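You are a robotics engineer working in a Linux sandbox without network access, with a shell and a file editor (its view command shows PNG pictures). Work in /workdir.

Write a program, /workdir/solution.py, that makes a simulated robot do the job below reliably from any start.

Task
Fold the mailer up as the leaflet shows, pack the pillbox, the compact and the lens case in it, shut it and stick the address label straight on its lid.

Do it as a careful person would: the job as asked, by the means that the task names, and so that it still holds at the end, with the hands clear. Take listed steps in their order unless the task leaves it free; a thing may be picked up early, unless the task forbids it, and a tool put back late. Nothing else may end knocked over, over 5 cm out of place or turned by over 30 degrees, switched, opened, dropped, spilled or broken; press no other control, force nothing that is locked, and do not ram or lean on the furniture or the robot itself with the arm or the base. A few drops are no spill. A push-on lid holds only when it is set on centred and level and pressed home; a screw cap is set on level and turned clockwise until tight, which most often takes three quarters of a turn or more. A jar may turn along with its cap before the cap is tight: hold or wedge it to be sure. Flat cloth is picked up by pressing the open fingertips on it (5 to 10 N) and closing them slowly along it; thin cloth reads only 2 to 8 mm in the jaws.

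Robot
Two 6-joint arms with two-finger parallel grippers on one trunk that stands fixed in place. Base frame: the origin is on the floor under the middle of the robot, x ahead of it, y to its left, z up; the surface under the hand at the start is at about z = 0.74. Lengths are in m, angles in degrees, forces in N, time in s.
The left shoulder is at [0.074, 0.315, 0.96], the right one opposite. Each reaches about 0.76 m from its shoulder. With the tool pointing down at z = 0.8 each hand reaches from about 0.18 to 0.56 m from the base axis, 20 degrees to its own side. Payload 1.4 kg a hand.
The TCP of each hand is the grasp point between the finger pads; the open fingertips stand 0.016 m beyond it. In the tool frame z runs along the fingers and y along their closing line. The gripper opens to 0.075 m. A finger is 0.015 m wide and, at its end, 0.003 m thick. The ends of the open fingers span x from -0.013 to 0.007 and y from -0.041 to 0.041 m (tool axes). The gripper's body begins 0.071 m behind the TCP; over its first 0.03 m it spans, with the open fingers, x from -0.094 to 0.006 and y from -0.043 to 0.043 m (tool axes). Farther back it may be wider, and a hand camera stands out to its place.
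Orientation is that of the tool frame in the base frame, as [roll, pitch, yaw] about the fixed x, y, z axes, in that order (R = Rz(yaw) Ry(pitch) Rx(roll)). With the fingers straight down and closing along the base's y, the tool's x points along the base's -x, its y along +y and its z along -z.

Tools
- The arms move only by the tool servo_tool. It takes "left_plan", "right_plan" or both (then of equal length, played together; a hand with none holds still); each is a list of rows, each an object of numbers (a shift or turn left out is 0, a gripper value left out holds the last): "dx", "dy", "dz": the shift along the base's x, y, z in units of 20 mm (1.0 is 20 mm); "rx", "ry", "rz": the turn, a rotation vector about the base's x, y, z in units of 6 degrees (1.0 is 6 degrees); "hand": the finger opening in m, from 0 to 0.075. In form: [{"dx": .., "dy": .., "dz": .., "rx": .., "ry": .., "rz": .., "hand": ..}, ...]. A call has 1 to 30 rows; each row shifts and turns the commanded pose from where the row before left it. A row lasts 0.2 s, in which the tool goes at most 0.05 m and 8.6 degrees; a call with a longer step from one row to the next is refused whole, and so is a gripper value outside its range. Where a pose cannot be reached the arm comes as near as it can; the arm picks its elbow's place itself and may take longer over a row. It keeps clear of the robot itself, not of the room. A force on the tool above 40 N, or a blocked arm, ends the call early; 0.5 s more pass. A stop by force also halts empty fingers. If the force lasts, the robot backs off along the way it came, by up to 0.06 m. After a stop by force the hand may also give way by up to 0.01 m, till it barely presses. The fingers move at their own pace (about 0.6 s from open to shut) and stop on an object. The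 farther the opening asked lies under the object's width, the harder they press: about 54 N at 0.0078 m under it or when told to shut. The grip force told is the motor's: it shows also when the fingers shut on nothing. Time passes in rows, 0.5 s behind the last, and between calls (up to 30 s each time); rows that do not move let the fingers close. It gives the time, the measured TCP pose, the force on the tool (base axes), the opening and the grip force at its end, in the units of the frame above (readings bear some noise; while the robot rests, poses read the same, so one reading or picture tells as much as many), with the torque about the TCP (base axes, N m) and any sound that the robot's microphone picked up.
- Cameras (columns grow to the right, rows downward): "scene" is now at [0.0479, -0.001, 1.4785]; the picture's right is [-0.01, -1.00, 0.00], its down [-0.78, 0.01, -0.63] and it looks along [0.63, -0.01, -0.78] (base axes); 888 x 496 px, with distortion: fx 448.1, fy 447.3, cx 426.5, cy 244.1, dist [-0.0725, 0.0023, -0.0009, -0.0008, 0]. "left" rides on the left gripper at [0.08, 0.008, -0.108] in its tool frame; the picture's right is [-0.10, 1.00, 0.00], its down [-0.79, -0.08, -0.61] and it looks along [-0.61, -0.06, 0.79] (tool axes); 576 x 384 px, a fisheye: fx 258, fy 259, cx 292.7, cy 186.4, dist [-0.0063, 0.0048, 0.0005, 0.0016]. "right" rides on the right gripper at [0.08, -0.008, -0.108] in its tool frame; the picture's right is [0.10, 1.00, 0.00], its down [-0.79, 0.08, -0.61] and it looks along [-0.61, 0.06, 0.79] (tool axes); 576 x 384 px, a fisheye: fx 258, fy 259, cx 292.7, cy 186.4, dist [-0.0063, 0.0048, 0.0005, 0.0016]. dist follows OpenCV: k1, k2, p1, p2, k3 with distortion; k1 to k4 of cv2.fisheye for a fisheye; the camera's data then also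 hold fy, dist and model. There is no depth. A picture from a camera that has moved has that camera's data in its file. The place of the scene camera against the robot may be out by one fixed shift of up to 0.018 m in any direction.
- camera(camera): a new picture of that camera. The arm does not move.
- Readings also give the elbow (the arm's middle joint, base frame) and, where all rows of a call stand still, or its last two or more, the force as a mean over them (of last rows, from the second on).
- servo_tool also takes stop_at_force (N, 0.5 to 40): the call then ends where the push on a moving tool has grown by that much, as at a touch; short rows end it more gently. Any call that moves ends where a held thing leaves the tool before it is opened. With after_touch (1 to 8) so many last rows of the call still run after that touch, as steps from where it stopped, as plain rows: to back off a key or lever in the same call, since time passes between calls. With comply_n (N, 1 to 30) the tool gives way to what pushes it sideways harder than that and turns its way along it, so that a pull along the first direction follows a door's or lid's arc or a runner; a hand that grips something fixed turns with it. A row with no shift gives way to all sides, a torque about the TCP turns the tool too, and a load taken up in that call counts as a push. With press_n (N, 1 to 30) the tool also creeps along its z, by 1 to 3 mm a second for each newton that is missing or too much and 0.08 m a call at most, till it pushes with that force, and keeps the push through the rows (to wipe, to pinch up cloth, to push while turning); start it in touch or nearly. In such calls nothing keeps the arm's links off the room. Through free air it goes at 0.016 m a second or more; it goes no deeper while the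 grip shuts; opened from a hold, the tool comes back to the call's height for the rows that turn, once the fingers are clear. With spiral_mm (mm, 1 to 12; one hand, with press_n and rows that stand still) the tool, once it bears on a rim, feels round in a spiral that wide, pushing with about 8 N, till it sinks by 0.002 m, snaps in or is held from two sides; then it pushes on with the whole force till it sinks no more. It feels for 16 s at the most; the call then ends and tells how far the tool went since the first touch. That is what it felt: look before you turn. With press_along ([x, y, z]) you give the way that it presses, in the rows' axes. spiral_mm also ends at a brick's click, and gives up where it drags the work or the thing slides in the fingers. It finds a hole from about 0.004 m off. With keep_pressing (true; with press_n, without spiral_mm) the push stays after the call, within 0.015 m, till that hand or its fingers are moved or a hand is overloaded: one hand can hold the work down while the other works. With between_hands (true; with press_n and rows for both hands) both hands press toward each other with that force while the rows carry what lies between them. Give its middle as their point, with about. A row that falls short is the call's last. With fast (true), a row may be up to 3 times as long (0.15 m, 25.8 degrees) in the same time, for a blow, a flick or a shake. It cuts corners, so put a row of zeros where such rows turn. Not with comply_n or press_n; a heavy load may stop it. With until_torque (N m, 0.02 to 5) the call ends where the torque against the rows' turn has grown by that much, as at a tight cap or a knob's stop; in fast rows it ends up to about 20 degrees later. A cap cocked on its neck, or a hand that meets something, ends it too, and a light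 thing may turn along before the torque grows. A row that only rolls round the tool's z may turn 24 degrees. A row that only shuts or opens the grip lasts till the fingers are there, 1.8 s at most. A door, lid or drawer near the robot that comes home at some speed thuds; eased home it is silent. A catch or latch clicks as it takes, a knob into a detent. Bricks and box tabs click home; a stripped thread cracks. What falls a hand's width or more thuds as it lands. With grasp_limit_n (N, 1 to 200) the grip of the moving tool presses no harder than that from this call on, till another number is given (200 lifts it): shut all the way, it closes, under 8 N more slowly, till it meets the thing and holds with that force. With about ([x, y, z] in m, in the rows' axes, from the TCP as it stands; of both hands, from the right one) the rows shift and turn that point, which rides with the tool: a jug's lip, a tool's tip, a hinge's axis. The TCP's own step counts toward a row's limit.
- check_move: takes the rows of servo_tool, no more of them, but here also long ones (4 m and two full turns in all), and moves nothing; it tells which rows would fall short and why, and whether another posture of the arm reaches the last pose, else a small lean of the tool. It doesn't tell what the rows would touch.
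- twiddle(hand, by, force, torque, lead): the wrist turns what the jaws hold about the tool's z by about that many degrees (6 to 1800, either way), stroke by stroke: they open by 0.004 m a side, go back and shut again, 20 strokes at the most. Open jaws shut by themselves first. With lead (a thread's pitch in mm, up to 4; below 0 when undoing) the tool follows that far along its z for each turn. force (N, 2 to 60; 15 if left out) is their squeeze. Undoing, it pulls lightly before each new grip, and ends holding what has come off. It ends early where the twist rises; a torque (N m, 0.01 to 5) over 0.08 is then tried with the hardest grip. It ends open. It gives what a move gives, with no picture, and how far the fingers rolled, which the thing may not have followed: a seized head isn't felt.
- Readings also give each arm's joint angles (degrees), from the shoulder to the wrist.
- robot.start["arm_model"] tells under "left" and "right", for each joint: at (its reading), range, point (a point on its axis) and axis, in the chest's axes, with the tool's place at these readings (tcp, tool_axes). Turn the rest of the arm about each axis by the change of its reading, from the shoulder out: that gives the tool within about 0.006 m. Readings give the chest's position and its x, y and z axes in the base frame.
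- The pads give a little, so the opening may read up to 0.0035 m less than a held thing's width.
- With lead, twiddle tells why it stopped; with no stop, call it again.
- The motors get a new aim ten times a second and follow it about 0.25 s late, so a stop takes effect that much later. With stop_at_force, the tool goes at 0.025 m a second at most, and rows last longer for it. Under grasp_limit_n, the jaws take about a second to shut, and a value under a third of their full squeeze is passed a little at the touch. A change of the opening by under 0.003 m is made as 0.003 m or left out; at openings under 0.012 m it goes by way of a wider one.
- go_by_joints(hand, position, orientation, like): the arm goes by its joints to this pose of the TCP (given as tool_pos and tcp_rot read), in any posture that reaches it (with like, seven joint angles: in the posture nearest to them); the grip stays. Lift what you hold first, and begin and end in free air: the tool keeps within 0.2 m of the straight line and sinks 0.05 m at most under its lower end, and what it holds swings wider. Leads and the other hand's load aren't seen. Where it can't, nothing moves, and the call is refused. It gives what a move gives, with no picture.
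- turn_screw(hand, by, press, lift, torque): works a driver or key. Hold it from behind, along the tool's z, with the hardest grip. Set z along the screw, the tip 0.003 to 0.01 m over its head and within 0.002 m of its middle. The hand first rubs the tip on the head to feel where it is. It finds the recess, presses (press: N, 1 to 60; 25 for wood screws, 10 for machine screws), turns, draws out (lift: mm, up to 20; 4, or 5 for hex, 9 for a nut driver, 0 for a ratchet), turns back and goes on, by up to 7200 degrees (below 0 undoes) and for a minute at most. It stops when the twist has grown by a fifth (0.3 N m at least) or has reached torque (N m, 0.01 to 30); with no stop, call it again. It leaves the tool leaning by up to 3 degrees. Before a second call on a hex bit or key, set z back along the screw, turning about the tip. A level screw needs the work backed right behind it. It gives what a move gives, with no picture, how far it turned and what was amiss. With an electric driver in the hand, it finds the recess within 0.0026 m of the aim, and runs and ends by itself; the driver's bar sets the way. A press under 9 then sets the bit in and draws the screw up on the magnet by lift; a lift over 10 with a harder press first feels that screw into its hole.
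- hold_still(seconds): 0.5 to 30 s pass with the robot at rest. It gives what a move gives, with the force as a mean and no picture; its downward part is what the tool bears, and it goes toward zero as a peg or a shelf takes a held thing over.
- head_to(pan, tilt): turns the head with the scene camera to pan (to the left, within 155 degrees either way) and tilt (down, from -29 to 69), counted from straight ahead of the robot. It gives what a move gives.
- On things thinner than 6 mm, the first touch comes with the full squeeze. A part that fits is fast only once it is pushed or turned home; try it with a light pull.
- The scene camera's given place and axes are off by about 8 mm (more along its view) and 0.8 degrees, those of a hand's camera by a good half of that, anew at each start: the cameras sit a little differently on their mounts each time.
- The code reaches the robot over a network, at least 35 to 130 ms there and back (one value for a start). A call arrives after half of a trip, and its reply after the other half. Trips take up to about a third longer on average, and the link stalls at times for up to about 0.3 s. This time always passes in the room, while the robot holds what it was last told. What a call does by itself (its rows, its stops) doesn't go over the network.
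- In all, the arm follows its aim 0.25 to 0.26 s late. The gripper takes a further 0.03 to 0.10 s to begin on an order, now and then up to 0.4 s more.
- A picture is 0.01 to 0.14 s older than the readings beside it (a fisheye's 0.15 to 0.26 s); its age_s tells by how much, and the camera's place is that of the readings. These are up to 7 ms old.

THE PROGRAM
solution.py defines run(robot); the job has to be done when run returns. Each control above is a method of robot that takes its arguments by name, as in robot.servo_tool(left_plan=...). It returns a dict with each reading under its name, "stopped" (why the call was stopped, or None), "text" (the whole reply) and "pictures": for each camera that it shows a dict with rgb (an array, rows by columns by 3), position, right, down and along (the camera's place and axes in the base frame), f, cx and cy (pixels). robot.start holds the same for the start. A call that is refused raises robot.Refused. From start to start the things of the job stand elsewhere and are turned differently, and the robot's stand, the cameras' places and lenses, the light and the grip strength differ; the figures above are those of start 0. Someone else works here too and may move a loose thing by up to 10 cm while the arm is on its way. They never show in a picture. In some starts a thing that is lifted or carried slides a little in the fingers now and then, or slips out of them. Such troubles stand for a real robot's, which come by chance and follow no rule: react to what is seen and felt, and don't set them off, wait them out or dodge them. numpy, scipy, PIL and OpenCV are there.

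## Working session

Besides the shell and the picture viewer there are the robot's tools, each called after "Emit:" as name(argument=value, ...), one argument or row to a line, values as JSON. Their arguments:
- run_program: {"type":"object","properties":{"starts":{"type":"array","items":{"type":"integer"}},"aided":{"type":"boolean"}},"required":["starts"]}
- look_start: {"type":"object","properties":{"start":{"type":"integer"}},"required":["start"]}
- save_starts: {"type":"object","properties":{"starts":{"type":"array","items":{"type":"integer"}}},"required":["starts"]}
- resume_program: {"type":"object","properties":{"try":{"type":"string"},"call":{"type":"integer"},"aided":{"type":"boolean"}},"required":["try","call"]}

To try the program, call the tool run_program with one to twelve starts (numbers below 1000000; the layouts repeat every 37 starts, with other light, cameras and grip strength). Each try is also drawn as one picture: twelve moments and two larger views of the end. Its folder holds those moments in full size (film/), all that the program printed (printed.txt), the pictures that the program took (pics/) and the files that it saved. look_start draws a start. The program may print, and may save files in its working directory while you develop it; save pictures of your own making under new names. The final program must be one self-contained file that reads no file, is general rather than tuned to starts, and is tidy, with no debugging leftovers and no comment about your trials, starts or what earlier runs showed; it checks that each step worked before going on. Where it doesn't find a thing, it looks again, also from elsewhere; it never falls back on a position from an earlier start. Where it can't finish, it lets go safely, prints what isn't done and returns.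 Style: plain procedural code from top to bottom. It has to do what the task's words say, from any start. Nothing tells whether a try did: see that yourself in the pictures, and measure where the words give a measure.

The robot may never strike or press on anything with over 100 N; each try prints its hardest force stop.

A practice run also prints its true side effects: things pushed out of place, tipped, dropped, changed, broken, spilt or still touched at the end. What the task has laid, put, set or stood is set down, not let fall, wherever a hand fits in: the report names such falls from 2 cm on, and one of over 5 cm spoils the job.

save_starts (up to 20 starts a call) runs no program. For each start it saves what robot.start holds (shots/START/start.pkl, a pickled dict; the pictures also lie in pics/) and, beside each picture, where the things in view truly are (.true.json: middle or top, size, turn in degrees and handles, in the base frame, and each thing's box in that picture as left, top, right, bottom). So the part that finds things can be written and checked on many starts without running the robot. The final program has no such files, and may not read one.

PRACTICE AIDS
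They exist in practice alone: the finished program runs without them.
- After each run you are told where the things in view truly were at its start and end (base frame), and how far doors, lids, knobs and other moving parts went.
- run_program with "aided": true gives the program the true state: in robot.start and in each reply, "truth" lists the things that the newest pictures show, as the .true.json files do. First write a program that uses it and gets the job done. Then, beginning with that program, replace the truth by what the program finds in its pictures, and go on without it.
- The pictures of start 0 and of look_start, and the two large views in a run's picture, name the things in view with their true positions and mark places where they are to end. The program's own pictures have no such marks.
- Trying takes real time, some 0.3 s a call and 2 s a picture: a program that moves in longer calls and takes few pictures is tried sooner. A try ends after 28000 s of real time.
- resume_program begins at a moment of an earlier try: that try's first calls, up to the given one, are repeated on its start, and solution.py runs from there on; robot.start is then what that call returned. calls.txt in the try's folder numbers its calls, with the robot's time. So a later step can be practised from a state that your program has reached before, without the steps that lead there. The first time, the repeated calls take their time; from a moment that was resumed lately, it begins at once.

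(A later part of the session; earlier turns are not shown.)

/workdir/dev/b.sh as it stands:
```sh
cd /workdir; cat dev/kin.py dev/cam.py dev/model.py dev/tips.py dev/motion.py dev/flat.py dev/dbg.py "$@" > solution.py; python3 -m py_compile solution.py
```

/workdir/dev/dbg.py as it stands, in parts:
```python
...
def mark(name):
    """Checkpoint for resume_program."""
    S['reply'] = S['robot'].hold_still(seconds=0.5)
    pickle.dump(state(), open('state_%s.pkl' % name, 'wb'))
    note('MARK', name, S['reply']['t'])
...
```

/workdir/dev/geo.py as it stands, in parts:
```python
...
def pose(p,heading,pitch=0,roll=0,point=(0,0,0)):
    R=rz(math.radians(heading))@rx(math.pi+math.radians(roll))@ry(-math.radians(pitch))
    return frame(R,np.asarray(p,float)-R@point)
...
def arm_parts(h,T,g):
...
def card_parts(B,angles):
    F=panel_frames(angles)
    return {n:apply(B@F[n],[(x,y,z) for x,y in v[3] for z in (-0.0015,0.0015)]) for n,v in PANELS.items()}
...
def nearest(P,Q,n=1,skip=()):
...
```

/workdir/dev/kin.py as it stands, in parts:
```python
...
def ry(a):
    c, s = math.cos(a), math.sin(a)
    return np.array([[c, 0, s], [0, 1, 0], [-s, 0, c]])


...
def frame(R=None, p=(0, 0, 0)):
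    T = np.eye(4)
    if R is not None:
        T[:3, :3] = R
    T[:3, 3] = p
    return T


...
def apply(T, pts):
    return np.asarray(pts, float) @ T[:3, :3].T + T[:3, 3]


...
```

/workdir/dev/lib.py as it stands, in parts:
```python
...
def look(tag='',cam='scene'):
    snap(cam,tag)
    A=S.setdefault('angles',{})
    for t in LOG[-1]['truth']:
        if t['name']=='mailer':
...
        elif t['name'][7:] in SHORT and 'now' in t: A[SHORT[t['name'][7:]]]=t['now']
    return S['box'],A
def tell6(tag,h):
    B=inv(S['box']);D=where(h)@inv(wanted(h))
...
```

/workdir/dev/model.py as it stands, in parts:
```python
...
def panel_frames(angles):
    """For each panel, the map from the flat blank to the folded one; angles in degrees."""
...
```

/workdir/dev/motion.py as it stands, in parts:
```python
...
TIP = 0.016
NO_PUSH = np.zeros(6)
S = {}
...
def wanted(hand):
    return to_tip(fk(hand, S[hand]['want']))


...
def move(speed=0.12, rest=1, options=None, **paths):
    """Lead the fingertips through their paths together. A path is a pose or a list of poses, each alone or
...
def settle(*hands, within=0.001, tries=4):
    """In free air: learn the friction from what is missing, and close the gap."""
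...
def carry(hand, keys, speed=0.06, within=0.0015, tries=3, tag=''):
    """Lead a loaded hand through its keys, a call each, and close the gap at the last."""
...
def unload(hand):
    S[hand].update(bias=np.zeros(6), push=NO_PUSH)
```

```bash
cd /workdir && cat dev/motion.py dev/dbg.py dev/lib.py dev/exp15.py dev/exp16.py
```

```text
# The joints are springs behind dry friction: how stiff they are, and how far they trail their aim
# when they go down and when they go up.
STIFF = np.array([80.0, 80.0, 80.0, 10.0, 10.0, 10.0])
TRAIL = np.radians([[-0.38, -2.1, -1.1, -1.35, -0.95, -0.72], [0.38, 1.5, 0.75, 1.1, 0.9, 0.72]])
PLAY = np.radians([0.25, 0.05, 0.0, 0.1, 0.2, 0.08])
MOST_BIAS = np.radians([1.2, 1.5, 1.2, 5, 5, 3])
TIP = 0.016
NO_PUSH = np.zeros(6)

S = {}


class Failed(Exception):
    """A step could not be done."""


def begin(robot):
    S.clear()
    S.update(robot=robot, reply=robot.start)
    for hand in SIDE:
        pose = read_pose(robot.start, hand)
        S[hand] = dict(aim=pose, want=ik(hand, pose)[0], way=np.zeros(6), push=NO_PUSH, trail=TRAIL.copy(),
                       grip=robot.start[hand + '_gripper_width'], offset=np.zeros(6), play=PLAY.copy(), bias=np.zeros(6),
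                       eye=inv(pose) @ cam_pose(robot.start['pictures'][hand]))


def jacobian(hand, q):
    L = links(hand, q)
    axes = [T[:3, a] for T, a in zip(L, (2, 1, 1, 1, 0, 2))]
    return np.array([np.r_[np.cross(a, L[-1][:3, 3] - T[:3, 3]), a] for a, T in zip(axes, L)]).T


def motor_angles(hand):
    return ik(hand, read_pose(S['reply'], hand))[0]


def joints(hand):
    """The true joint angles, as far as they are known."""
    H = S[hand]
    return motor_angles(hand) + H['offset'] - H['play'] * H['way']


def to_tip(T):
    return T @ frame(None, (0, 0, TIP))


def tip_ik(hand, T):
    return ik(hand, T @ frame(None, (0, 0, -TIP)))


def where(hand):
    """Pose of the point between the fingertips."""
    return to_tip(fk(hand, joints(hand)))


def wanted(hand):
    return to_tip(fk(hand, S[hand]['want']))


def wrench(push):
    """A force, or a force and a torque, as six numbers."""
    return np.r_[push, 0, 0, 0][:6]


def send(rows, **options):
    """rows: hand -> list of (joint angles, opening, push). The aim leads by the friction and the push."""
    aims = {}
    for hand, path in rows.items():
        H = S[hand]
        aims[hand] = [(H['aim'], H['grip'])]
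        for q, grip, push in path:
            H['way'] = np.clip(H['way'] + (q - H['want']) / np.radians(0.06), -1, 1)
            lead = H['trail'].mean(0) + H['way'] * (np.diff(H['trail'], axis=0)[0] / 2 + H['play'])
            lead = lead + jacobian(hand, q).T @ push / STIFF + H['bias'] - H['offset']
            H['aim'] = fk(hand, np.clip(q + lead, Q_LOW + 0.005, Q_HIGH - 0.005))
            H['want'], H['grip'], H['push'] = q, grip, push
            aims[hand].append((H['aim'], grip))
    plans = {hand + '_plan': [] for hand in rows}
    for k in range(len(path)):
        steps = {hand: row_between(a[k][0], a[k + 1][0]) for hand, a in aims.items()}
        size = np.array([list(row.values()) for row in steps.values()])
        parts = int(max(np.linalg.norm(size[:, :3], axis=1).max() / 2.4, np.linalg.norm(size[:, 3:], axis=1).max() / 1.38)) + 1
        for hand, row in steps.items():
            plans[hand + '_plan'] += [dict({n: v / parts for n, v in row.items()}, hand=float(aims[hand][k + 1][1]))] * parts
    for k in range(0, len(plans[hand + '_plan']), 30):
        S['reply'] = S['robot'].servo_tool(**{n: p[k:k + 30] for n, p in plans.items()}, **options)
        said(S['reply'])
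        if S['reply']['stopped']:
            note('STOPPED', S['reply']['stopped'])
            for hand in rows:
                S[hand].update(aim=read_pose(S['reply'], hand), way=np.zeros(6), push=NO_PUSH, bias=np.zeros(6))
                S[hand]['want'] = joints(hand)
            return False
    return True


def move(speed=0.12, rest=1, options=None, **paths):
    """Lead the fingertips through their paths together. A path is a pose or a list of poses, each alone or
    as (pose, opening, push), where None keeps what was; paths of several poses keep step with each other."""
    count = max(len(p) if isinstance(p, list) else 1 for p in paths.values())
    keys = {}
    for hand, path in paths.items():
        H = S[hand]
        keys[hand] = [(wanted(hand), H['grip'], H['push'])]
        for key in path if isinstance(path, list) else [path]:
            key = (key + (None,) * 2)[:3] if isinstance(key, tuple) else (key, None, None)
            keys[hand].append(tuple(old if new is None else new for old, new in zip(keys[hand][-1], key)))
        keys[hand] += [keys[hand][-1]] * (count + 1 - len(keys[hand]))
    rows = {hand: [] for hand in paths}
    for k in range(count):
        n = 1
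        for key in keys.values():
            A, B = key[k][0], key[k + 1][0]
            way = max(np.linalg.norm(B[:3, 3] - A[:3, 3]), 0.2 * np.linalg.norm(rotvec(B[:3, :3] @ A[:3, :3].T)))
            n = max(n, math.ceil(way / (0.2 * speed) - 0.01))
        for hand, key in keys.items():
            (A, g0, f0), (B, g1, f1) = key[k], key[k + 1]
            for i in range(1, n + 1):
                q, margin = tip_ik(hand, blend(A, B, i / n))
                if margin < 0:
                    raise Failed('a place is out of the %s hand\'s reach' % hand + str(np.degrees(q)) + str(B[:3, 3] * 1000))
                rows[hand].append((q, g1, wrench(f0) + (wrench(f1) - wrench(f0)) * i / n))
    for path in rows.values():
        path += [path[-1]] * rest
    return send(rows, **(options or {}))


def settle(*hands, within=0.001, tries=4):
    """In free air: learn the friction from what is missing, and close the gap."""
    for _ in range(tries):
        rows = {}
        for hand in hands:
            H = S[hand]
            gap = H['want'] - joints(hand)
            miss = jacobian(hand, H['want']) @ gap
            if np.linalg.norm(miss[:3]) < within and np.linalg.norm(miss[3:]) < 10 * within:
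                continue
            for j in np.nonzero(np.abs(gap) > np.radians(0.05))[0]:
                if abs(H['way'][j]) > 0.9:
                    k = int(H['way'][j] > 0)
                    H['trail'][k, j] = np.clip(H['trail'][k, j] + 0.75 * gap[j], TRAIL[k, j] - 0.03, TRAIL[k, j] + 0.03)
                if gap[j] * H['way'][j] > 0 or abs(gap[j]) > np.radians(0.15):
                    H['way'][j] = np.sign(gap[j])
            rows[hand] = [(H['want'], H['grip'], H['push'])] * 2
        if not rows:
            return
        send(rows)


def make_up(hand, gain=0.7):
    """Under load: add what the joints fell short by to their lead. Gives how far the fingertips are off."""
    H = S[hand]
    gap = H['want'] - joints(hand)
    H['bias'] = np.clip(H['bias'] + gain * gap, -MOST_BIAS, MOST_BIAS)
    return np.linalg.norm(where(hand)[:3, 3] - wanted(hand)[:3, 3])


def carry(hand, keys, speed=0.06, within=0.0015, tries=3, tag=''):
    """Lead a loaded hand through its keys, a call each, and close the gap at the last."""
    H = S[hand]
    for key in keys:
        move(speed, **{hand: key})
        tell6(tag, hand)
        miss = make_up(hand)
    for _ in range(tries):
        if miss < within:
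            break
        send({hand: [(H['want'], H['grip'], H['push'])] * 2})
        tell6(tag + ' again', hand)
        miss = make_up(hand)


def unload(hand):
    S[hand].update(bias=np.zeros(6), push=NO_PUSH)


import pickle, time, os
LOG = []
np.set_printoptions(precision=1, suppress=True, linewidth=200)
def note(*a):
    with open('log.txt', 'a') as f:
        print('%.0f' % S['reply'].get('t', 0), *a, file=f)
def state():
    return {k: (dict(v) if k in SIDE else v) for k, v in S.items() if k not in ('robot', 'reply')}
def snap(c, tag=''):
    p = S['robot'].camera(camera=c)
    LOG.append(dict(cam=c, tag=tag, pic=p['pictures'][c], r={k: v for k, v in S['reply'].items() if k not in ('pictures', 'text')},
                    S=pickle.loads(pickle.dumps(state())), truth=p.get('truth')))
    if p.get('truth'):
        note('  pic', len(LOG) - 1, c, tag, '|', ' '.join('%s=%.0f' % (''.join(w[0] for w in t['name'].split()[1:]), t['now']) for t in p['truth'] if abs(t.get('now', 0)) > 0.7),
             *[(t['centre'], t['yaw'] + 90, t['tilt']) for t in p['truth'] if t['name'] == 'mailer'])
    return p['pictures'][c]
def dump():
    pickle.dump(LOG, open('log.pkl', 'wb'))
def tell(tag, *hands):
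    for h in hands:
        B = inv(S['box'])
        note(tag, h, 'at', (B @ where(h))[:3, 3] * 1000, 'off', B[:3, :3] @ (where(h)[:3, 3] - wanted(h)[:3, 3]) * 1000, 'F', S['reply'][h + '_ft_force'], 'g', S['reply'][h + '_gripper_width'])
def mark(name):
    """Checkpoint for resume_program."""
    S['reply'] = S['robot'].hold_still(seconds=0.5)
    pickle.dump(state(), open('state_%s.pkl' % name, 'wb'))
    note('MARK', name, S['reply']['t'])
def said(r):
    for l in r['text'].split('\n'):
        if l.strip() and not l.startswith(('left_','right_','t:','chest','head')) and 'joints allow' not in l:
            note('SAID',l[:200])
            if 'out of reach' in l: raise Failed(l[:60])
def run(robot):
    if robot.start['t']<1: begin(robot)
    else:
        S.update(robot=robot,reply=robot.start)
        import glob
        for f in sorted(glob.glob('/workdir/runs/*/state_*.pkl')):
            if FROM in f: S.update(pickle.load(open(f,'rb')))
    for h in SIDE: S[h]['push']=wrench(S[h]['push']);S[h].setdefault('bias',np.zeros(6))
    try: work()
    except Failed as e: note('FAILED',e)
    finally: dump()
def lean(p,heading,tilt=0,toward=None,point=(0,0,0)):
    """heading: where the camera side points (deg); tilt: how far the wrist leans toward `toward` (deg)."""
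    a=math.radians(heading); t=math.radians(heading if toward is None else toward)
    R=rotmat(np.array([-math.sin(t),math.cos(t),0])*math.radians(tilt))@tool((0,0,0),(0,0,-1),(math.cos(a),math.sin(a),0))[:3,:3]
    return frame(R,np.asarray(p,float)-R@point)
def park(*hands):
    move(**{h:lean((0.27,0.4*SIDE[h],0.93),180) for h in hands})
def survey(B):
    views=[];tips={}
    for h,s in SIDE.items():
        move(**{h:B@lean((-0.04,0.08*s,0.15),180-30*s)})
        for p,head,tilt,tow in [((-0.0,0.03,0.08),150,10,150),((-0.03,0.02,0.07),80,25,140),((0.02,0.0,0.07),130,35,130),((-0.06,-0.03,0.07),220,15,150),((0.03,0.07,0.07),180,25,90),((-0.07,0.03,0.08),130,10,240)]:
            move(**{h:B@lean((p[0],p[1]*s,p[2]),head*s,tilt,tow*s)},rest=2)
            settle(h,within=0.002,tries=1)
            pic=snap(h,'cal')
            X,n,part,info=fit_blank(pic,inv(fk(h,joints(h))@S[h]['eye'])@B)
            t=find_tips(pic)
            note(h,n,part,t is not None)
            if t is not None: tips.setdefault(h,[]).append(t)
            if n>120 and part>0.7: views.append(dict(hand=h,q=motor_angles(h),way=S[h]['way'].copy(),X=X))
        tips[h]=(pic,np.median(tips[h],0))
        move(**{h:B@lean((-0.04,0.08*s,0.15),180-30*s)})
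        park(h)
    return calibrate(views,tips,B)
def swing(hand,push,rows=5):
    """With the arm at rest where it is, lean the wrist on with this force."""
    H=S[hand]; q=joints(hand); tau=jacobian(hand,q)[:3].T@push
    way=np.where((np.arange(6)>2)&(np.abs(tau)>0.1),np.sign(tau),0)
    H['want']=q; H['way']=way
    send({hand:[(q,H['grip'],np.asarray(push)*k/rows) for k in list(range(rows+1))+[rows]]})
def pose(p,heading,pitch=0,roll=0,point=(0,0,0)):
    """heading: where the camera side points; pitch: wrist leans to the camera side; roll: wrist leans to the tool's +y."""
    R=rz(math.radians(heading))@rx(math.pi+math.radians(roll))@ry(-math.radians(pitch))
    return frame(R,np.asarray(p,float)-R@point)
def ang(name):
    return ([t['now'] for t in LOG[-1]['truth'] if t['name']=='mailer '+name]+[np.nan])[0]
def tellp(tag,h,pt):
    B=inv(S['box']);a=apply(B@where(h),pt)
    note(tag,h,'pt',a*1000,'off',(a-apply(B@wanted(h),pt))*1000,'F',S['reply'][h+'_ft_force'],'g',S['reply'][h+'_gripper_width'],S['reply'][h+'_grip_force'])
def refit(hand,tag=''):
    pic=snap(hand,tag)
    m=[t for t in LOG[-1]['truth'] if t['name']=='mailer'][0]
    G=frame(rz(np.radians(m['yaw']+90)),[m['centre'][0]-0.0075,m['centre'][1]+0.004,0.7415])
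    C=fk(hand,joints(hand))@S[hand]['eye']
    X,n,part,info=fit_blank(pic,inv(C)@G)
    T=C@X;note('fit',n,round(part,2),T[:3,3]*1000,np.degrees(rotvec(T[:3,:3])))
    S['box']=frame(rz(rotvec(T[:3,:3])[2]),[T[0,3],T[1,3],0.7415])
    return S['box']

def about(p,R): return frame(R,np.asarray(p,float)-R@p)
def squeeze(h,F,rows=2,g=0.0):
    H=S[h]
    send({h:[(H['want'],g,H['push'])]*rows},grasp_limit_n=F)
SHORT={'front wall':'front','back wall':'back','lid':'lid','tuck flap':'tuck'}
for _s in SIDE:
    for a,b in (('front ear','front ear'),('back ear','back ear'),('lid wing','wing'),('outer wall','outer'),('wall top','top'),('inner wall','inner')): SHORT[_s+' '+a]=_s+' '+b
def look(tag='',cam='scene'):
    snap(cam,tag)
    A=S.setdefault('angles',{})
    for t in LOG[-1]['truth']:
        if t['name']=='mailer':
            if t['tilt']<7: S['box']=frame(rz(np.radians(t['yaw']+90)),[t['centre'][0]-0.0075,t['centre'][1]+0.004,0.7415])
        elif t['name'][7:] in SHORT and 'now' in t: A[SHORT[t['name'][7:]]]=t['now']
    return S['box'],A
def tell6(tag,h):
    B=inv(S['box']);D=where(h)@inv(wanted(h))
    note(tag,h,'at',(B@where(h))[:3,3]*1000,'off',B[:3,:3]@(where(h)[:3,3]-wanted(h)[:3,3])*1000,'rot',B[:3,:3]@np.degrees(rotvec(D[:3,:3])),'bias',np.degrees(S[h]['bias']),'g',S['reply'][h+'_gripper_width'])
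FROM='021_start0/state_drag'
def floor_at(th): return about((0.0565,0,0),ry(np.radians(th)))
def wall(a): return panel_frames({'front':a})['front']
def work():
    B=S['box'];h='right';w=0.075;pitch=38;Y=-0.04
    inner=(0.005,-w/2,0);edge=(0.005,w/2,0)
    x=-0.1195-0.003+w
    f=lambda z,roll,x=x,w=w:B@pose((x,Y,z),270,pitch,roll,(0.005,-w/2,0))
    move(left=frame(None,(-0.1,0.2,0.1))@wanted('left'));park('left')
    move(right=[(f(0.1,2),w),f(0.012,2)]);settle(h)
    move(right=[f(0.002,2)],speed=0.015);tellp('touch',h,edge)
    d=B[:3,0]
    move(right=[(None,None,d*1.5+(0,0,-10)),(None,None,d*3+(0,0,-22))],rest=2);tellp('press',h,edge)
    for stage in range(2):
        squeeze(h,13,1,0.045);tellp('sq',h,edge);snap(h,'sq')
        g=S['reply'][h+'_gripper_width'];xi=(inv(B)@where(h)@(0.005,-g/2,0,1))[0];note('inner at',xi*1000)
        move(right=[(f(0.002,roll,xi,g),None,d*1+(0,0,-22)) for roll in (-5,-15,-28,-36,-43)],speed=0.06,rest=2);tellp('rolled',h,(0.005,-g/2,0));snap(h,'rolled')
        move(right=[(f(0.002,-43,xi),w,d*1.5+(0,0,-12))],options=dict(grasp_limit_n=200))
        move(right=[f(0.002,roll,xi+0.002) for roll in (-28,-15)]+[(f(0.002,0,xi+0.002),None,d*2+(0,0,-22 if stage==0 else -3))],speed=0.12);tellp('back',h,inner);B1,A=look('back',h)
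    B=B1
    mark('pried')
    a=A['front'];D=0.063*math.sin(math.radians(a))-0.002;keys=[]
    for al in np.linspace(a,90,7):
        e=apply(wall(al),(-0.1195,Y,0));t=math.radians(al);g=D/math.tan(t)+0.003/math.sin(t)
        keys.append((B@pose(e+(-0.0015,0,0),270,pitch,0,(0.005,g/2,0))@frame(None,(0,0,0))  ,g if al<89 else 0.0,(0,0,-2.5,*(0.2*B[:3,1]))))
        keys[-1]=(frame(None,(0,0,-D))@keys[-1][0],)+keys[-1][1:]
    move(right=keys,speed=0.05,rest=2);tell6('shut',h);snap(h,'shut')
    B,A=look('held')
    G=inv(wall(A['front']))@inv(B)@where(h);note('grasp',G[:3,3]*1000,np.degrees(rotvec(G[:3,:3]@pose((0,0,0),270,pitch,90)[:3,:3].T)))
    G=pose((G[0,3],G[1,3],0),270,pitch,90)
    def key(B,th,al,f=0,m=0,down=0):
        t=np.radians(th);T=B@floor_at(th)@wall(al)@G
        F=B[:3,:3]@(f*math.sin(t),0,f*math.cos(t))
        M=B[:3,1]*m+np.cross(apply(B@floor_at(th),(-0.0565,-0.02,0))-apply(T,(0,0,-TIP)),F)
        return (T,None,np.r_[F+(0,0,-down),M])
    B2=frame(None,(0.41,0,0.7415))
    unload(h)
    move(right=[key(B,0,68),key(B2,0,68)],speed=0.08);settle(h);tell6('moved',h);B,A=look('moved')
    G1=inv(wall(A['front']))@inv(B)@where(h);note('grasp',G1[:3,3]*1000)
    S['G']=G
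    mark('held')
    hold=lambda z:B@pose((0.092,0.05,z),80,42,0)
    move(left=[(hold(0.08),0.0),hold(0.012)]);settle('left')
    move(left=[hold(0.002),(None,None,(0,0,-18))],speed=0.03);tell6('hold','left')
    for th,al,f,m in ((5,66,1,0),(20,55,2.5,-0.12),(40,40,3.5,-0.19),(60,24,3.8,-0.2),(76,10,4,-0.2)):
        carry(h,[key(B,th,al,f,m)],tries=0,tag='lift %d'%th);look('lift %d %d'%(th,al))
    move(right=key(B,76,10,4,-0.2,6),speed=0.06)
    move(left=[(None,None,NO_PUSH),B@pose((0.10,0.09,0.05),80,42,0),B@pose((0.10,0.28,0.12),100,30,0)]);look('no holder')
    for th,al in ((88,2),(98,-5),(108,-12)):
        carry(h,[key(B,th,al,4,-0.2,6)],tries=2*(th>100),tag='lift %d'%th);look('lift %d %d'%(th,al))
    unload(h)
    move(right=[key(B,88,4),key(B,60,25),key(B,30,50),key(B,0,75)],speed=0.08);tell6('down',h);look('down')
    carry(h,[key(B,0,a,-2.5,0.22) for a in (85,98,110)],tag='over');look('over')
    unload(h)
    move(right=[key(B,0,88),(None,0.03)],rest=3);look('open')
    move(right=frame(None,(0,0,0.08))@wanted(h));look('end')
    mark('walls')
FROM='028_start0/state_held'
def wall(a): return panel_frames({'front':a})['front']
def work():
    h='right';B=S['box'];G=S['G'];r=S['robot']
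    def key(al,down=0,m=0): return (B@wall(al)@G,None,np.r_[0,0,-down,B[:3,1]*m+np.cross(apply(B,(-0.0565,-0.02,0))-apply(B@wall(al)@G,(0,0,-TIP)),(0,0,-down))])
    def wait(t): S['reply']=r.hold_still(seconds=t)
    def free(a):
        unload(h);move(right=[key(a),(None,0.04)],rest=2);look('free')
    free(50)
    for top,t in ((110,0.5),(110,25)):
        move(right=[(None,0.0)],rest=2)
        carry(h,[key(a,2.5,0.22) for a in (80,top)],tag='over',tries=1);look('over');wait(t);tell6('held',h);look('held')
        free(60)
        wait(15);look('later')
    move(right=frame(None,(-0.02,0,0.07))@wanted(h));B,A=look()
    hold=lambda z:B@pose((0.04,0.06,z),90,42,0)
    move(left=[(hold(0.08),0.0),hold(0.012)]);settle('left')
    move(left=[hold(0.002),(None,None,(0,0,-18))],speed=0.03)
    def push(al,f):
        F=wall(al);return (B@pose(apply(F,(-0.0565-0.047,-0.05,-0.0035)),270,35,0,(0.005,0,0)),None,B[:3,:3]@F[:3,2]*f)
    move(right=[(B@pose((-0.125,-0.05,0.1),270,35,0),0.0),B@pose((-0.115,-0.05,0.045),270,35,0)])
    for top in (130,150,165,177):
        move(right=[push(90,2),push(110,4)],speed=0.06)
        carry(h,[push(a,5) for a in np.arange(top,112,-20)[::-1]],tag='push',tries=2);look('push %d'%top)
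        unload(h);move(right=[push(a,0) for a in (130,110,90)]+[B@pose((-0.105,-0.05,0.045),270,35,0)]);look('free')
    wait(20);look('later')
```

```bash
cd /workdir && cat dev/geo.py dev/flat.py dev/tips.py dev/t15.py dev/l.sh dev/last.sh dev/mont.py; ls runs
```

```text
# dev only: shapes of the hands, clearances, drawing
import pickle,sys
for f in ['kin','cam','model','motion']: exec(open(f'/workdir/dev/{f}.py').read())
from scipy.spatial import ConvexHull,cKDTree
np.set_printoptions(precision=1,suppress=True,linewidth=200)
def pose(p,heading,pitch=0,roll=0,point=(0,0,0)):
    R=rz(math.radians(heading))@rx(math.pi+math.radians(roll))@ry(-math.radians(pitch))
    return frame(R,np.asarray(p,float)-R@point)
def boxv(lo,hi): return np.array([[x,y,z] for x in (lo[0],hi[0]) for y in (lo[1],hi[1]) for z in (lo[2],hi[2])],float)
def cyl(a,b,r,n=10):
    a,b=np.array(a,float),np.array(b,float);d=unit(b-a);u=unit(np.cross(d,(0.3,0.5,0.81)));v=np.cross(d,u)
    c=np.array([u*math.cos(t)+v*math.sin(t) for t in np.arange(n)*2*np.pi/n])*r
    return np.r_[a+c,b+c]
PROFILE=[(-0.003,0),(-0.013,-0.016),(-0.03,-0.036),(-0.052,-0.056),(-0.09,-0.076),(-0.094,-0.087)]
def hand_parts(g):
    P={}
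    for s in (1,-1):
        for k,(a,b) in enumerate(zip(PROFILE,PROFILE[1:])):
            P['f%s%d'%('+' if s>0 else '-',k)]=np.array([(x,s*(g/2+t),z) for xm,z in (a,b) for x in (xm,0.007) for t in (0,min(0.003-0.32*z,0.027))])
    P['rail']=boxv((-0.094,-0.048,-0.116),(0.006,0.048,-0.087))
    P['motor']=cyl((-0.044,0,-0.116),(-0.044,0,-0.16),0.03)
    P['cam']=boxv((0.066,-0.02,-0.142),(0.098,0.02,-0.112))
    P['bar']=cyl((-0.02,0,-0.135),(0.075,0,-0.135),0.008,6)
    return P
def arm_parts(h,T,g):
    q,m=tip_ik(h,T);L=links(h,q)
    P={k:apply(T,v) for k,v in hand_parts(g).items()}
    P['j5']=apply(L[4],cyl((-0.04,0,0),(0.033,0,0),0.031))
    P['m5']=apply(L[3],boxv((-0.092,-0.03,0.035),(-0.035,0.03,0.104)))
    P['l4']=apply(L[3],np.r_[boxv((-0.03,-0.03,-0.02),(0.02,0.03,0.025)),boxv((-0.07,-0.03,0.035),(-0.035,0.03,0.04))])
    P['j4']=apply(L[3],cyl((0,-0.04,0),(0,0.04,0),0.035))
    P['fore']=apply(L[2],cyl((-0.06,0,0.02),(-0.06,0,0.245),0.036))
    P['upper']=apply(L[1],cyl((0,0,0),(0,0,0.264),0.045))
    return P,q,m
def card_parts(B,angles):
    F=panel_frames(angles)
    return {n:apply(B@F[n],[(x,y,z) for x,y in v[3] for z in (-0.0015,0.0015)]) for n,v in PANELS.items()}
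def gjk(A,Bv):
    """distance between two convex hulls (0 if they overlap), Frank-Wolfe with exact line search"""
    v=A.mean(0)-Bv.mean(0);lo=0
    for _ in range(60):
        w=A[np.argmin(A@v)]-Bv[np.argmax(Bv@v)];n=np.linalg.norm(v)
        if n<1e-4: return 0.0
        lo=max(lo,w@v/n)
        if n-lo<4e-4: break
        d=w-v;v=v+d*min(1,-(v@d)/(d@d))
    return (lo+np.linalg.norm(v))/2 if lo>0 else 0.0
def nearest(P,Q,n=1,skip=()):
    out=[]
    sp={k:(v.mean(0),np.linalg.norm(v-v.mean(0),axis=1).max()) for k,v in P.items()}
    sq={k:(v.mean(0),np.linalg.norm(v-v.mean(0),axis=1).max()) for k,v in Q.items()}
    c=sorted((np.linalg.norm(sp[a][0]-sq[b][0])-sp[a][1]-sq[b][1],a,b) for a in P for b in Q if a not in skip and b not in skip)
    for lo,a,b in c:
        if len(out)>=n and lo>out[n-1][0]/1000: break
        out.append((round(float(gjk(P[a],Q[b]))*1000,1),a,b));out.sort()
    return out[:n]
def draw(groups,eye,at,size=(480,360),f=900,tag=''):
    """groups: list of (parts,colour). z-buffer by painter on small triangles."""
    z=unit(np.array(at,float)-eye);x=unit(np.cross(z,(0,0,1)) if abs(z[2])<0.999 else (0,-1,0));R=np.c_[x,np.cross(z,x),z]
    W,Hh=size;img=np.full((Hh,W,3),235,np.uint8);zb=np.full((Hh,W),9.0);yy,xx=np.mgrid[:Hh,:W]
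    for parts,col in groups:
        for v in parts.values():
            c=(v-eye)@R;uv=c[:,:2]/c[:,2:]*f+(W/2,Hh/2);hull=ConvexHull(c)
            for s,e in zip(hull.simplices,hull.equations):
                if e[3]<=0: continue
                t=uv[s];x0,y0=np.clip(np.floor(t.min(0)).astype(int),0,size);x1,y1=np.clip(np.ceil(t.max(0)).astype(int)+1,0,size)
                if x1<=x0 or y1<=y0: continue
                m=np.zeros((y1-y0,x1-x0),np.uint8);cv2.fillConvexPoly(m,np.round((t-(x0,y0))*16).astype(np.int32),1,shift=4)
                d=-e[3]/(e[0]*(xx[y0:y1,x0:x1]-W/2)/f+e[1]*(yy[y0:y1,x0:x1]-Hh/2)/f+e[2]-1e-12)
                k=(m>0)&(d<zb[y0:y1,x0:x1])&(d>c[:,2].min()-0.005)
                zb[y0:y1,x0:x1][k]=d[k];img[y0:y1,x0:x1][k]=np.array(col)*(0.45+0.55*abs(e[:3]@unit((0.3,0.6,0.75))))
    cv2.putText(img,tag,(3,14),0,0.5,(0,0,0),1)
    return img


OPEN_RIM = np.array([not any(inside(v[3], (p + n * 0.006)[:2]) for v in PANELS.values()) for p, n in zip(RIM, RIM_OUT)])


def nudge(x):
    return frame(rotmat(x[3:6]), x[:3])


def fit_blank(pic, X, reaches=(24, 18, 14, 10, 8, 6, 4, 3)):
    """Refine X, the flat blank's pose in the camera's axes, on its outline. Also gives the number of points that fit."""
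    pts, out = RIM[OPEN_RIM] + (0, 0, CARD / 2), RIM_OUT[OPEN_RIM]
    rgb = cv2.GaussianBlur(pic['rgb'].astype(np.float32), (0, 0), 0.7)
    blue = np.log(rgb[..., 2] + 8)
    for reach in reaches:
        P = apply(X, pts)
        uv = lens(pic, P)
        along = lens(pic, apply(X, pts + np.cross(out, (0, 0, 0.001)))) - uv
        across = np.c_[along[:, 1], -along[:, 0]] / (np.linalg.norm(along, axis=1, keepdims=True) + 1e-9)
        across *= np.sign((across * (lens(pic, apply(X, pts + out * 0.001)) - uv)).sum(1))[:, None]
        s = np.arange(-reach - 2, reach + 2.01, 0.5)
        line = uv[:, None] + across[:, None] * s[None, :, None]
        level, red = sample(blue, line), sample(rgb[..., 0], line)
        drop = level[:, :-4] - level[:, 4:]
        drop[np.minimum(red[:, 4:], red[:, :-4]) < 0.42 * np.percentile(red[:, 0], 70)] = 0
        k = np.clip(drop.argmax(1), 1, drop.shape[1] - 2)
        a, b, c = (drop[np.arange(len(k)), k + d] for d in (-1, 0, 1))
        target = uv + across * (s[2:-2][k] + 0.5 * np.clip((a - c) / (2 * (a - 2 * b + c) - 1e-9), -1, 1))[:, None]
        seen = (b > 0.1) & (a > 0) & (c > 0) & (P[:, 2] > 0.02)
        scale = max(0.5, reach / 6)
        for _ in range(4):
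            P = apply(X, pts)
            uv = lens(pic, P)
            miss = ((target - uv) * across).sum(1)
            J = np.stack([((lens(pic, apply(nudge(e), P)) - uv) * across).sum(1) for e in np.eye(6) * 1e-4], 1) / 1e-4
            w = seen / (scale ** 2 + miss ** 2)
            info = J.T @ (J * w[:, None])
            X = nudge(np.linalg.solve(info + np.diag([1e4] * 3 + [400] * 3), J.T @ (w * miss))) @ X
    good = seen & (np.abs(miss) < 1.2)
    return X, int(good.sum()), good.sum() / max(seen.sum(), 1), info


def calibrate(views, tips, box):
    """Joint offsets, joint play and camera mounts from views of the flat blank. Gives the blank's pose."""
    from scipy.optimize import least_squares
    ends = np.array([(0.0055, -0.0396, TIP), (0.0055, 0.0396, TIP)])

    def unpack(p):
        parts = {hand: p[3 + 18 * i:21 + 18 * i] for i, hand in enumerate(SIDE)}
        return box @ frame(rz(p[2]), (p[0], p[1], 0)), parts

    def misses(p):
        B, parts = unpack(p)
        out = [p[:3] / (0.02, 0.02, 0.05)]
        for hand, x in parts.items():
            eye = S[hand]['eye'] @ nudge(x[12:])
            out += [x[:6] / 0.025, (x[6:12] - PLAY) / 0.002, x[12:] / ([0.005] * 3 + [0.008] * 3)]
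            if hand in tips:
                out.append((project(tips[hand][0], eye, ends) - tips[hand][1]).ravel() / 0.4)
            for view in views:
                if view['hand'] == hand:
                    T = to_tip(fk(hand, view['q'] + x[:6] - x[6:12] * view['way']))
                    D = inv(T) @ to_tip(B @ inv(view['X']) @ inv(eye))
                    out += [D[:3, 3] / 0.0008, rotvec(D[:3, :3]) / 0.005]
        return np.concatenate(out)

    fit = least_squares(misses, np.zeros(39), loss='soft_l1', f_scale=2.0, x_scale=0.01, max_nfev=25)
    B, parts = unpack(fit.x)
    for hand, x in parts.items():
        H = S[hand]
        H['want'] = H['want'] + x[:6] - H['offset']
        H.update(offset=x[:6], play=x[6:12], eye=H['eye'] @ nudge(x[12:]))
        note(hand, 'offset', np.degrees(x[:6]), 'play', np.degrees(x[6:12]) * 10, 'eye', x[12:15] * 1000, np.degrees(x[15:]))
    note('calibration rms', np.sqrt(np.mean(fit.fun ** 2)), B[:3, 3] * 1000)
    return B


def find_tips(pic):
    """Pixels of the two open fingertips in a hand picture, or None."""
    grey = cv2.GaussianBlur(pic['rgb'].astype(np.float32).mean(2), (0, 0), 0.6)
    found = []
    for x0, x1 in ((185, 275), (315, 405)):
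        part = cv2.resize(grey[120:225, x0:x1], None, fx=4, fy=4, interpolation=cv2.INTER_CUBIC)
        dark, light = np.percentile(part[-60:], 10), np.percentile(part, 70)
        _, label = cv2.connectedComponents((part < dark + 0.35 * (light - dark)).astype(np.uint8))
        finger = label == np.bincount(label[-1], minlength=2)[1:].argmax() + 1
        ys, xs = np.nonzero(finger)
        if len(ys) < 4000 or ys.min() < 24:
            return None
        y, x = ys.min(), int(xs[ys <= ys.min() + 3].mean())
        a, b = max(x - 40, 0), x + 40
        light = np.median(part[y - 20:y - 8, a:b])
        dark = np.percentile(part[y + 20:y + 50, a:b], 8)
        ys, xs = np.nonzero(part[y - 12:y + 40, a:b] < (light + dark) / 2)
        if light < 1.6 * dark or not len(ys):
            return None
        top = ys.min()
        if not 20 < np.ptp(xs[(ys > top + 14) & (ys <= top + 24)]) < 46:
            return None
        u = xs[ys <= top + 16].mean() + a
        found.append(((u + 0.5) / 4 - 0.5 + x0, (top + y - 12) / 4 - 0.5 + 120))
    return np.array(found)
exec(open('/workdir/dev/geo.py').read())
def about(p,R): return frame(R,np.asarray(p,float)-R@p)
def floor_at(th): return about((0.0565,0,0),ry(np.radians(th)))
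G=pose((-0.093,-0.04,0),270,38,90)
for bx in (0.36,0.38,0.40):
    B=frame(None,(bx,0,0.7415));print('box',bx)
    for th,al in ((0,66),(0,142),(76,10),(100,-10),(120,-25),(142,-50),(142,-40),(142,-30)):
        T=B@floor_at(th)@panel_frames({'front':al})['front']@G
        P,q,m=arm_parts('right',T,0.003)
        C=card_parts(B@floor_at(th),{'front':al,'back':th})
        s='  %d %d margin %.0f'%(th,al,np.degrees(m))
        if bx==0.38:
            s+=str(nearest({k:v for k,v in P.items() if k[:2] not in ('f+','f-')},C))+' minx %.3f'%min(v[:,0].min() for k,v in P.items() if k not in ('upper','fore'))
            if th>=76:
              for X,Y,hd,pi in ((0.19,0.11,90,45),(0.2,0.065,90,45)):
                Ph,_,mh=arm_parts('left',B@pose((X,Y,0.0015),hd,pi,0),0.0)
                s+=' | hold %.0f '%np.degrees(mh)+str(nearest(Ph,C,skip=('lid','left wing','tuck'))+nearest(Ph,P))
        print(s)
cd /workdir; R=$(ls -td runs/*/ | head -1); echo $R; cat $R/log.txt | tail -${1:-60} | cut -c1-${2:-170}
grep hold_still $R/calls.txt | tail -4 | tr "\n" ";"
# usage: last.sh firstpic lastpic cols scale  (montage of LOG pictures of the newest run)
cd /workdir; R=$(ls -td runs/*/ | head -1); python3 dev/show.py $R "$@"
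import sys,cv2,numpy as np
def mont(ims,cols,out,scale=1.0):
    ims=[cv2.resize(i,None,fx=scale,fy=scale,interpolation=cv2.INTER_CUBIC if scale>1 else cv2.INTER_AREA) if scale!=1 else i for i in ims]
    H=max(i.shape[0] for i in ims);W=max(i.shape[1] for i in ims)
    rows=(len(ims)+cols-1)//cols
    m=np.zeros((rows*H,cols*W,3),np.uint8)
    for k,i in enumerate(ims): m[k//cols*H:k//cols*H+i.shape[0],k%cols*W:k%cols*W+i.shape[1]]=i
    cv2.imwrite(out,m)
if __name__=='__main__':
    ims=[]
    for f in sys.argv[3:]:
        i=cv2.imread(f)
        if 'left' in f or 'right' in f: i=i[::-1,::-1].copy()
        cv2.putText(i,f.split('/')[-1][:-4],(3,14),0,0.5,(0,255,255),1); ims.append(i)
    mont(ims,int(sys.argv[1]),'/tmp/a.png',float(sys.argv[2]))
003_start0
004_start0
005_start0
006_start0
006_start11
006_start3
007_start0
007_start13
008_start0
009_start0
010_start0
011_start0
012_start0
013_start0
014_start0
015_start0
016_start0
017_start0
018_start0
019_start0
020_start0
021_start0
022_start0
023_start0
024_start0
025_start0
026_start0
027_start0
028_start0
029_start0
```

View /workdir/start0/pics/000_scene.png

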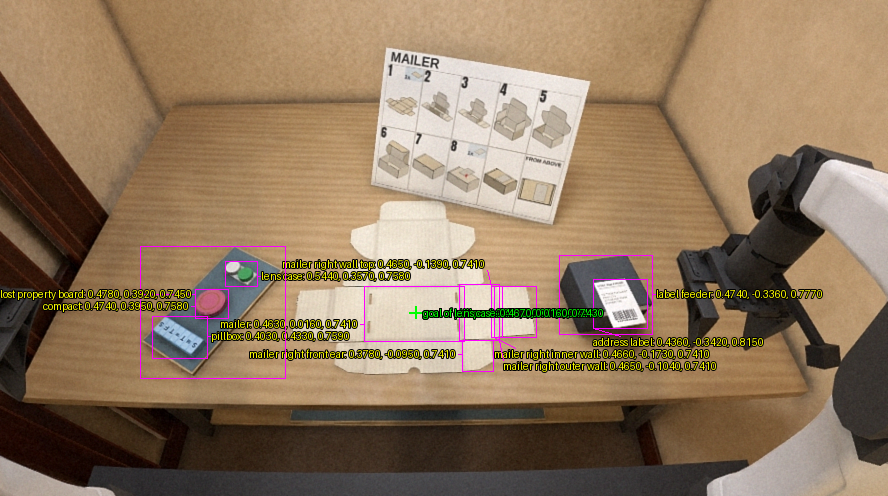

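```bash
cd /workdir && cat > dev/t16.py <<'EOF'
exec(open('/workdir/dev/geo.py').read())
def about(p,R): return frame(R,np.asarray(p,float)-R@p)
def floor_at(th): return about((0.0565,0,0),ry(np.radians(th)))
G=pose((-0.093,-0.04,0),270,38,90)
for bx in (0.36,0.38):
    B=frame(None,(bx,0,0.7415));print('box',bx)
    cfg=[]
    for th,al in ((60,24),(100,-10),(120,-25),(142,-40)):
        T=B@floor_at(th)@panel_frames({'front':al})['front']@G
        P,q,m=arm_parts('right',T,0.003)
        C=card_parts(B@floor_at(th),{'front':al,'back':th})
        cfg.append((P,{k:v for k,v in C.items() if k not in ('lid','left wing','tuck')}))
    out=[]
    for X,Y in ((0.2,0.06),(0.22,0.06),(0.245,0.055),(0.27,0.05),(0.2,0.115)):
      for hd in (70,90,110,130):
        for pi in (30,40,50):
          for ro in (-20,0,20):
            Th=B@pose((X,Y,0.0015),hd,pi,ro)
            Ph,_,mh=arm_parts('left',Th,0.0)
            if mh<0.12: continue
            if min(v[:,2].min() for k,v in Ph.items() if k[:3] not in('f+0','f-0','f+1','f-1'))<0.75: continue
            d=[min(nearest(Ph,C)[0],nearest(Ph,P)[0]) for P,C in cfg]
            out.append((min(d),X,Y,hd,pi,ro,round(np.degrees(mh)),[x[0] for x in d]))
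    out.sort(reverse=True)
    for o in out[:8]: print(o)
EOF
time python3 dev/t16.py
```

```text
box 0.36
((21.7, 'rail', 'left front ear'), 0.245, 0.055, 110, 40, 0, 26, [87.3, 80.8, 55.4, 21.7])
((16.4, 'rail', 'front'), 0.27, 0.05, 90, 30, -20, 26, [96.7, 69.7, 46.0, 16.4])
((16.3, 'rail', 'left inner'), 0.2, 0.115, 110, 40, 20, 14, [76.1, 76.1, 44.8, 16.3])
((15.2, 'rail', 'front'), 0.27, 0.05, 90, 40, -20, 32, [96.7, 67.6, 44.4, 15.2])
((13.5, 'cam', 'left outer'), 0.27, 0.05, 130, 40, 0, 28, [60.0, 60.0, 48.5, 13.5])
((12.5, 'rail', 'front'), 0.22, 0.06, 90, 40, 0, 11, [84.5, 84.5, 52.8, 12.5])
((10.9, 'j5', 'front'), 0.27, 0.05, 110, 30, -20, 32, [85.5, 51.2, 30.5, 10.9])
((5.9, 'cam', 'left inner'), 0.245, 0.055, 130, 40, 20, 17, [52.0, 52.0, 41.5, 5.9])
box 0.38
((21.7, 'rail', 'left front ear'), 0.245, 0.055, 110, 40, 0, 8, [87.3, 76.6, 55.6, 21.7])
((16.4, 'rail', 'front'), 0.27, 0.05, 90, 30, -20, 9, [96.7, 65.6, 46.1, 16.4])
((15.2, 'rail', 'front'), 0.27, 0.05, 90, 40, -20, 18, [96.7, 68.0, 45.0, 15.2])
((13.5, 'cam', 'left outer'), 0.27, 0.05, 130, 40, 0, 13, [60.0, 60.0, 48.6, 13.5])
((11.1, 'j5', 'front'), 0.27, 0.05, 110, 30, -20, 19, [85.5, 51.5, 30.7, 11.1])
((1.5, 'j5', 'left front ear'), 0.27, 0.05, 110, 40, -20, 35, [79.5, 34.9, 22.3, 1.5])
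((0.0, 'rail', 'left front ear'), 0.22, 0.06, 110, 40, 0, 30, [72.8, 61.1, 32.7, 0.0])
((0.0, 'rail', 'left front ear'), 0.2, 0.115, 90, 40, 0, 19, [77.5, 74.2, 32.7, 0.0])
real	0m10.628s
user	0m10.357s
sys	0m0.171s
```

```bash
cd /workdir && cat > dev/exp17.py <<'EOF'
FROM='028_start0/state_held'
def floor_at(th): return about((0.0565,0,0),ry(np.radians(th)))
def wall(a): return panel_frames({'front':a})['front']
def work():
    h='right';B=S['box'];G=S['G']
    def key(B,th,al,f=0,m=0,c=0):
        t=np.radians(th);T=B@floor_at(th)@wall(al)@G
        F=B[:3,:3]@ry(t)@(c,0,f)
        M=B[:3,1]*m+np.cross(apply(B@floor_at(th),(-0.0565,-0.02,0))-apply(T,(0,0,-TIP)),F)
        return (T,None,np.r_[F,M])
    B2=frame(None,(0.365,0,0.7415))
    unload(h)
    move(right=[key(B,0,75),key(B2,0,75)],speed=0.08);settle(h);B,A=look('moved')
    hold=lambda z:B@pose((0.092,0.05,z),80,42,0)
    move(left=[(hold(0.08),0.0),hold(0.012)]);settle('left')
    move(left=[hold(0.002),(None,None,(0,0,-18))],speed=0.03);tell6('hold','left')
    for k in ((5,72,1,0),(20,58,2.5,-0.12),(40,42,3.5,-0.19),(60,28,3.8,-0.2),(74,20,4,-0.2)):
        carry(h,[key(B,*k)],tries=0,tag='lift %d'%k[0])
    look('lift')
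    unload(h);move(right=[key(B,55,35,2,-0.1),key(B,34,50,0,0,2)],speed=0.08);look('relaxed')
    hold2=lambda z:B@pose((0.245,0.055,z),110,40,0)
    move(left=[(None,None,NO_PUSH),hold(0.02),hold2(0.02),hold2(0.012)]);settle('left')
    move(left=[hold2(0.002),(None,None,(0,0,-18))],speed=0.03);tell6('hold2','left');look('hold2')
    for k in ((55,40,2.5,-0.08,5),(76,25,4,-0.15,6),(100,5,4,-0.2,5),(120,-13,4.2,-0.22,4),(141,-35,4.2,-0.22,4)):
        carry(h,[key(B,*k)],tries=2*(k[0]>130),tag='lift %d'%k[0]);look('lift %d %d'%k[:2])
    unload(h)
    move(right=[key(B,120,-13,2,-0.15,3),key(B,100,5,1,-0.1,2),key(B,76,22,0,-0.05,1)],speed=0.08);look('back at 76')
    move(left=[(None,None,NO_PUSH),hold2(0.02),B@pose((0.2,0.25,0.04),110,40,0),B@pose((0.0,0.32,0.15),140,10,0)]);look('no holder')
    move(right=[key(B,50,40),key(B,25,55),key(B,0,68)],speed=0.08);tell6('down',h);look('down')
    move(right=[key(B,0,55),(None,0.06)],rest=3);look('free')
    mark('back')
    move(right=[(None,0.0)],rest=3)
    carry(h,[key(B,0,a,-2.5,0.22) for a in (80,100,120,138)],tag='over');look('over')
    unload(h)
    move(right=[key(B,0,110),key(B,0,80),(None,0.04)],rest=3);look('open')
    move(right=frame(None,(0,0,0.08))@wanted(h));look('end')
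    mark('walls')
EOF
sh dev/b.sh dev/lib.py dev/exp17.py
```

```text
(no output)
```

Emit:
resume_program(
  try="028_start0",
  call=107,
  aided=true,
)

```text
start 0: the program ran to its end; ended at 205 s after 28 calls; force stops 0; side effects: lp box front is still touched; lp box flap is still touched; picture: runs/030_start0/film.png
truly, at the start (base frame, m): mailer middle [0.463, 0.016, 0.741], turned -89.0 degrees; pillbox middle [0.403, 0.433, 0.759], turned 62.0 degrees; mailer inside top [0.467, 0.016, 0.743], turned -89.0 degrees; compact middle [0.474, 0.395, 0.758], turned 62.0 degrees; lens case middle [0.544, 0.357, 0.758], turned 62.0 degrees; address label middle [0.436, -0.342, 0.815], turned -82.0 degrees; label feeder middle [0.474, -0.336, 0.777], turned -82.0 degrees; mailer right inner wall middle [0.466, -0.173, 0.741], turned to 0.0 degrees (shut 90.0, open 0.0); mailer right wall top middle [0.465, -0.139, 0.741], turned to 0.0 degrees (shut 90.0, open 0.0); mailer right front ear middle [0.378, -0.095, 0.741], turned to -0.0 degrees (shut 90.0, open 0.0); lost property board middle [0.478, 0.392, 0.745], turned 62.0 degrees; mailer right outer wall middle [0.465, -0.104, 0.741], turned to -0.0 degrees (shut 90.0, open 0.0)
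truly, at the end (base frame, m): mailer middle [0.439, -0.006, 0.798], turned -91.0 degrees; pillbox middle [0.403, 0.433, 0.759], turned 62.0 degrees; mailer inside top [0.44, -0.006, 0.794], turned -91.0 degrees; compact middle [0.474, 0.395, 0.758], turned 62.0 degrees; lens case middle [0.544, 0.357, 0.758], turned 62.0 degrees; address label middle [0.436, -0.342, 0.815], turned -82.0 degrees; mailer front wall middle [0.453, -0.006, 0.884], turned to 12.8 degrees (shut 90.0, open 0.0); mailer right front ear middle [0.45, -0.116, 0.883], turned to 0.0 degrees (shut 90.0, open 0.0); mailer left lid wing middle [0.555, 0.092, 0.742], turned to 0.3 degrees (shut 90.0, open 0.0); mailer tuck flap middle [0.635, -0.01, 0.742], turned to 0.1 degrees (shut 90.0, open 0.0); mailer lid middle [0.553, -0.008, 0.741], turned to 0.1 degrees (shut 90.0, open 0.0); mailer right outer wall middle [0.437, -0.126, 0.798], turned to 0.6 degrees (shut 90.0, open 0.0); mailer right wall top middle [0.437, -0.16, 0.798], turned to -0.0 degrees (shut 90.0, open 0.0); mailer left back ear middle [0.467, 0.104, 0.742], turned to 0.4 degrees (shut 90.0, open 0.0); mailer left front ear middle [0.455, 0.104, 0.883], turned to 0.0 degrees (shut 90.0, open 0.0); mailer back wall middle [0.466, -0.006, 0.742], turned to 94.3 degrees (shut 90.0, open 0.0)
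truly, parts that move: mailer right inner wall turns from 90 (shut) to 0 (open) degrees: 0 at the start, 0 to 0 on the way, -0 at the end; mailer right wall top turns from 90 (shut) to 0 (open) degrees: 0 at the start, 0 to 0 on the way, -0 at the end; mailer right front ear turns from 90 (shut) to 0 (open) degrees: -0 at the start, -0 to -0 on the way, 0 at the end; mailer right outer wall turns from 90 (shut) to 0 (open) degrees: -0 at the start, -0 to 0.6 on the way, 0.6 at the end; mailer front wall turns from 90 (shut) to 0 (open) degrees: 65.7 at the start, 12.7 to 73.3 on the way, 12.8 at the end; mailer left front ear turns from 90 (shut) to 0 (open) degrees: 0 at the start, 0 to 0 on the way, 0 at the end; mailer back wall turns from 90 (shut) to 0 (open) degrees: 1.4 at the start, 1 to 94.3 on the way, 94.3 at the end; mailer right back ear turns from 90 (shut) to 0 (open) degrees: 0.1 at the start, 0.1 to 0.4 on the way, 0.4 at the end
```

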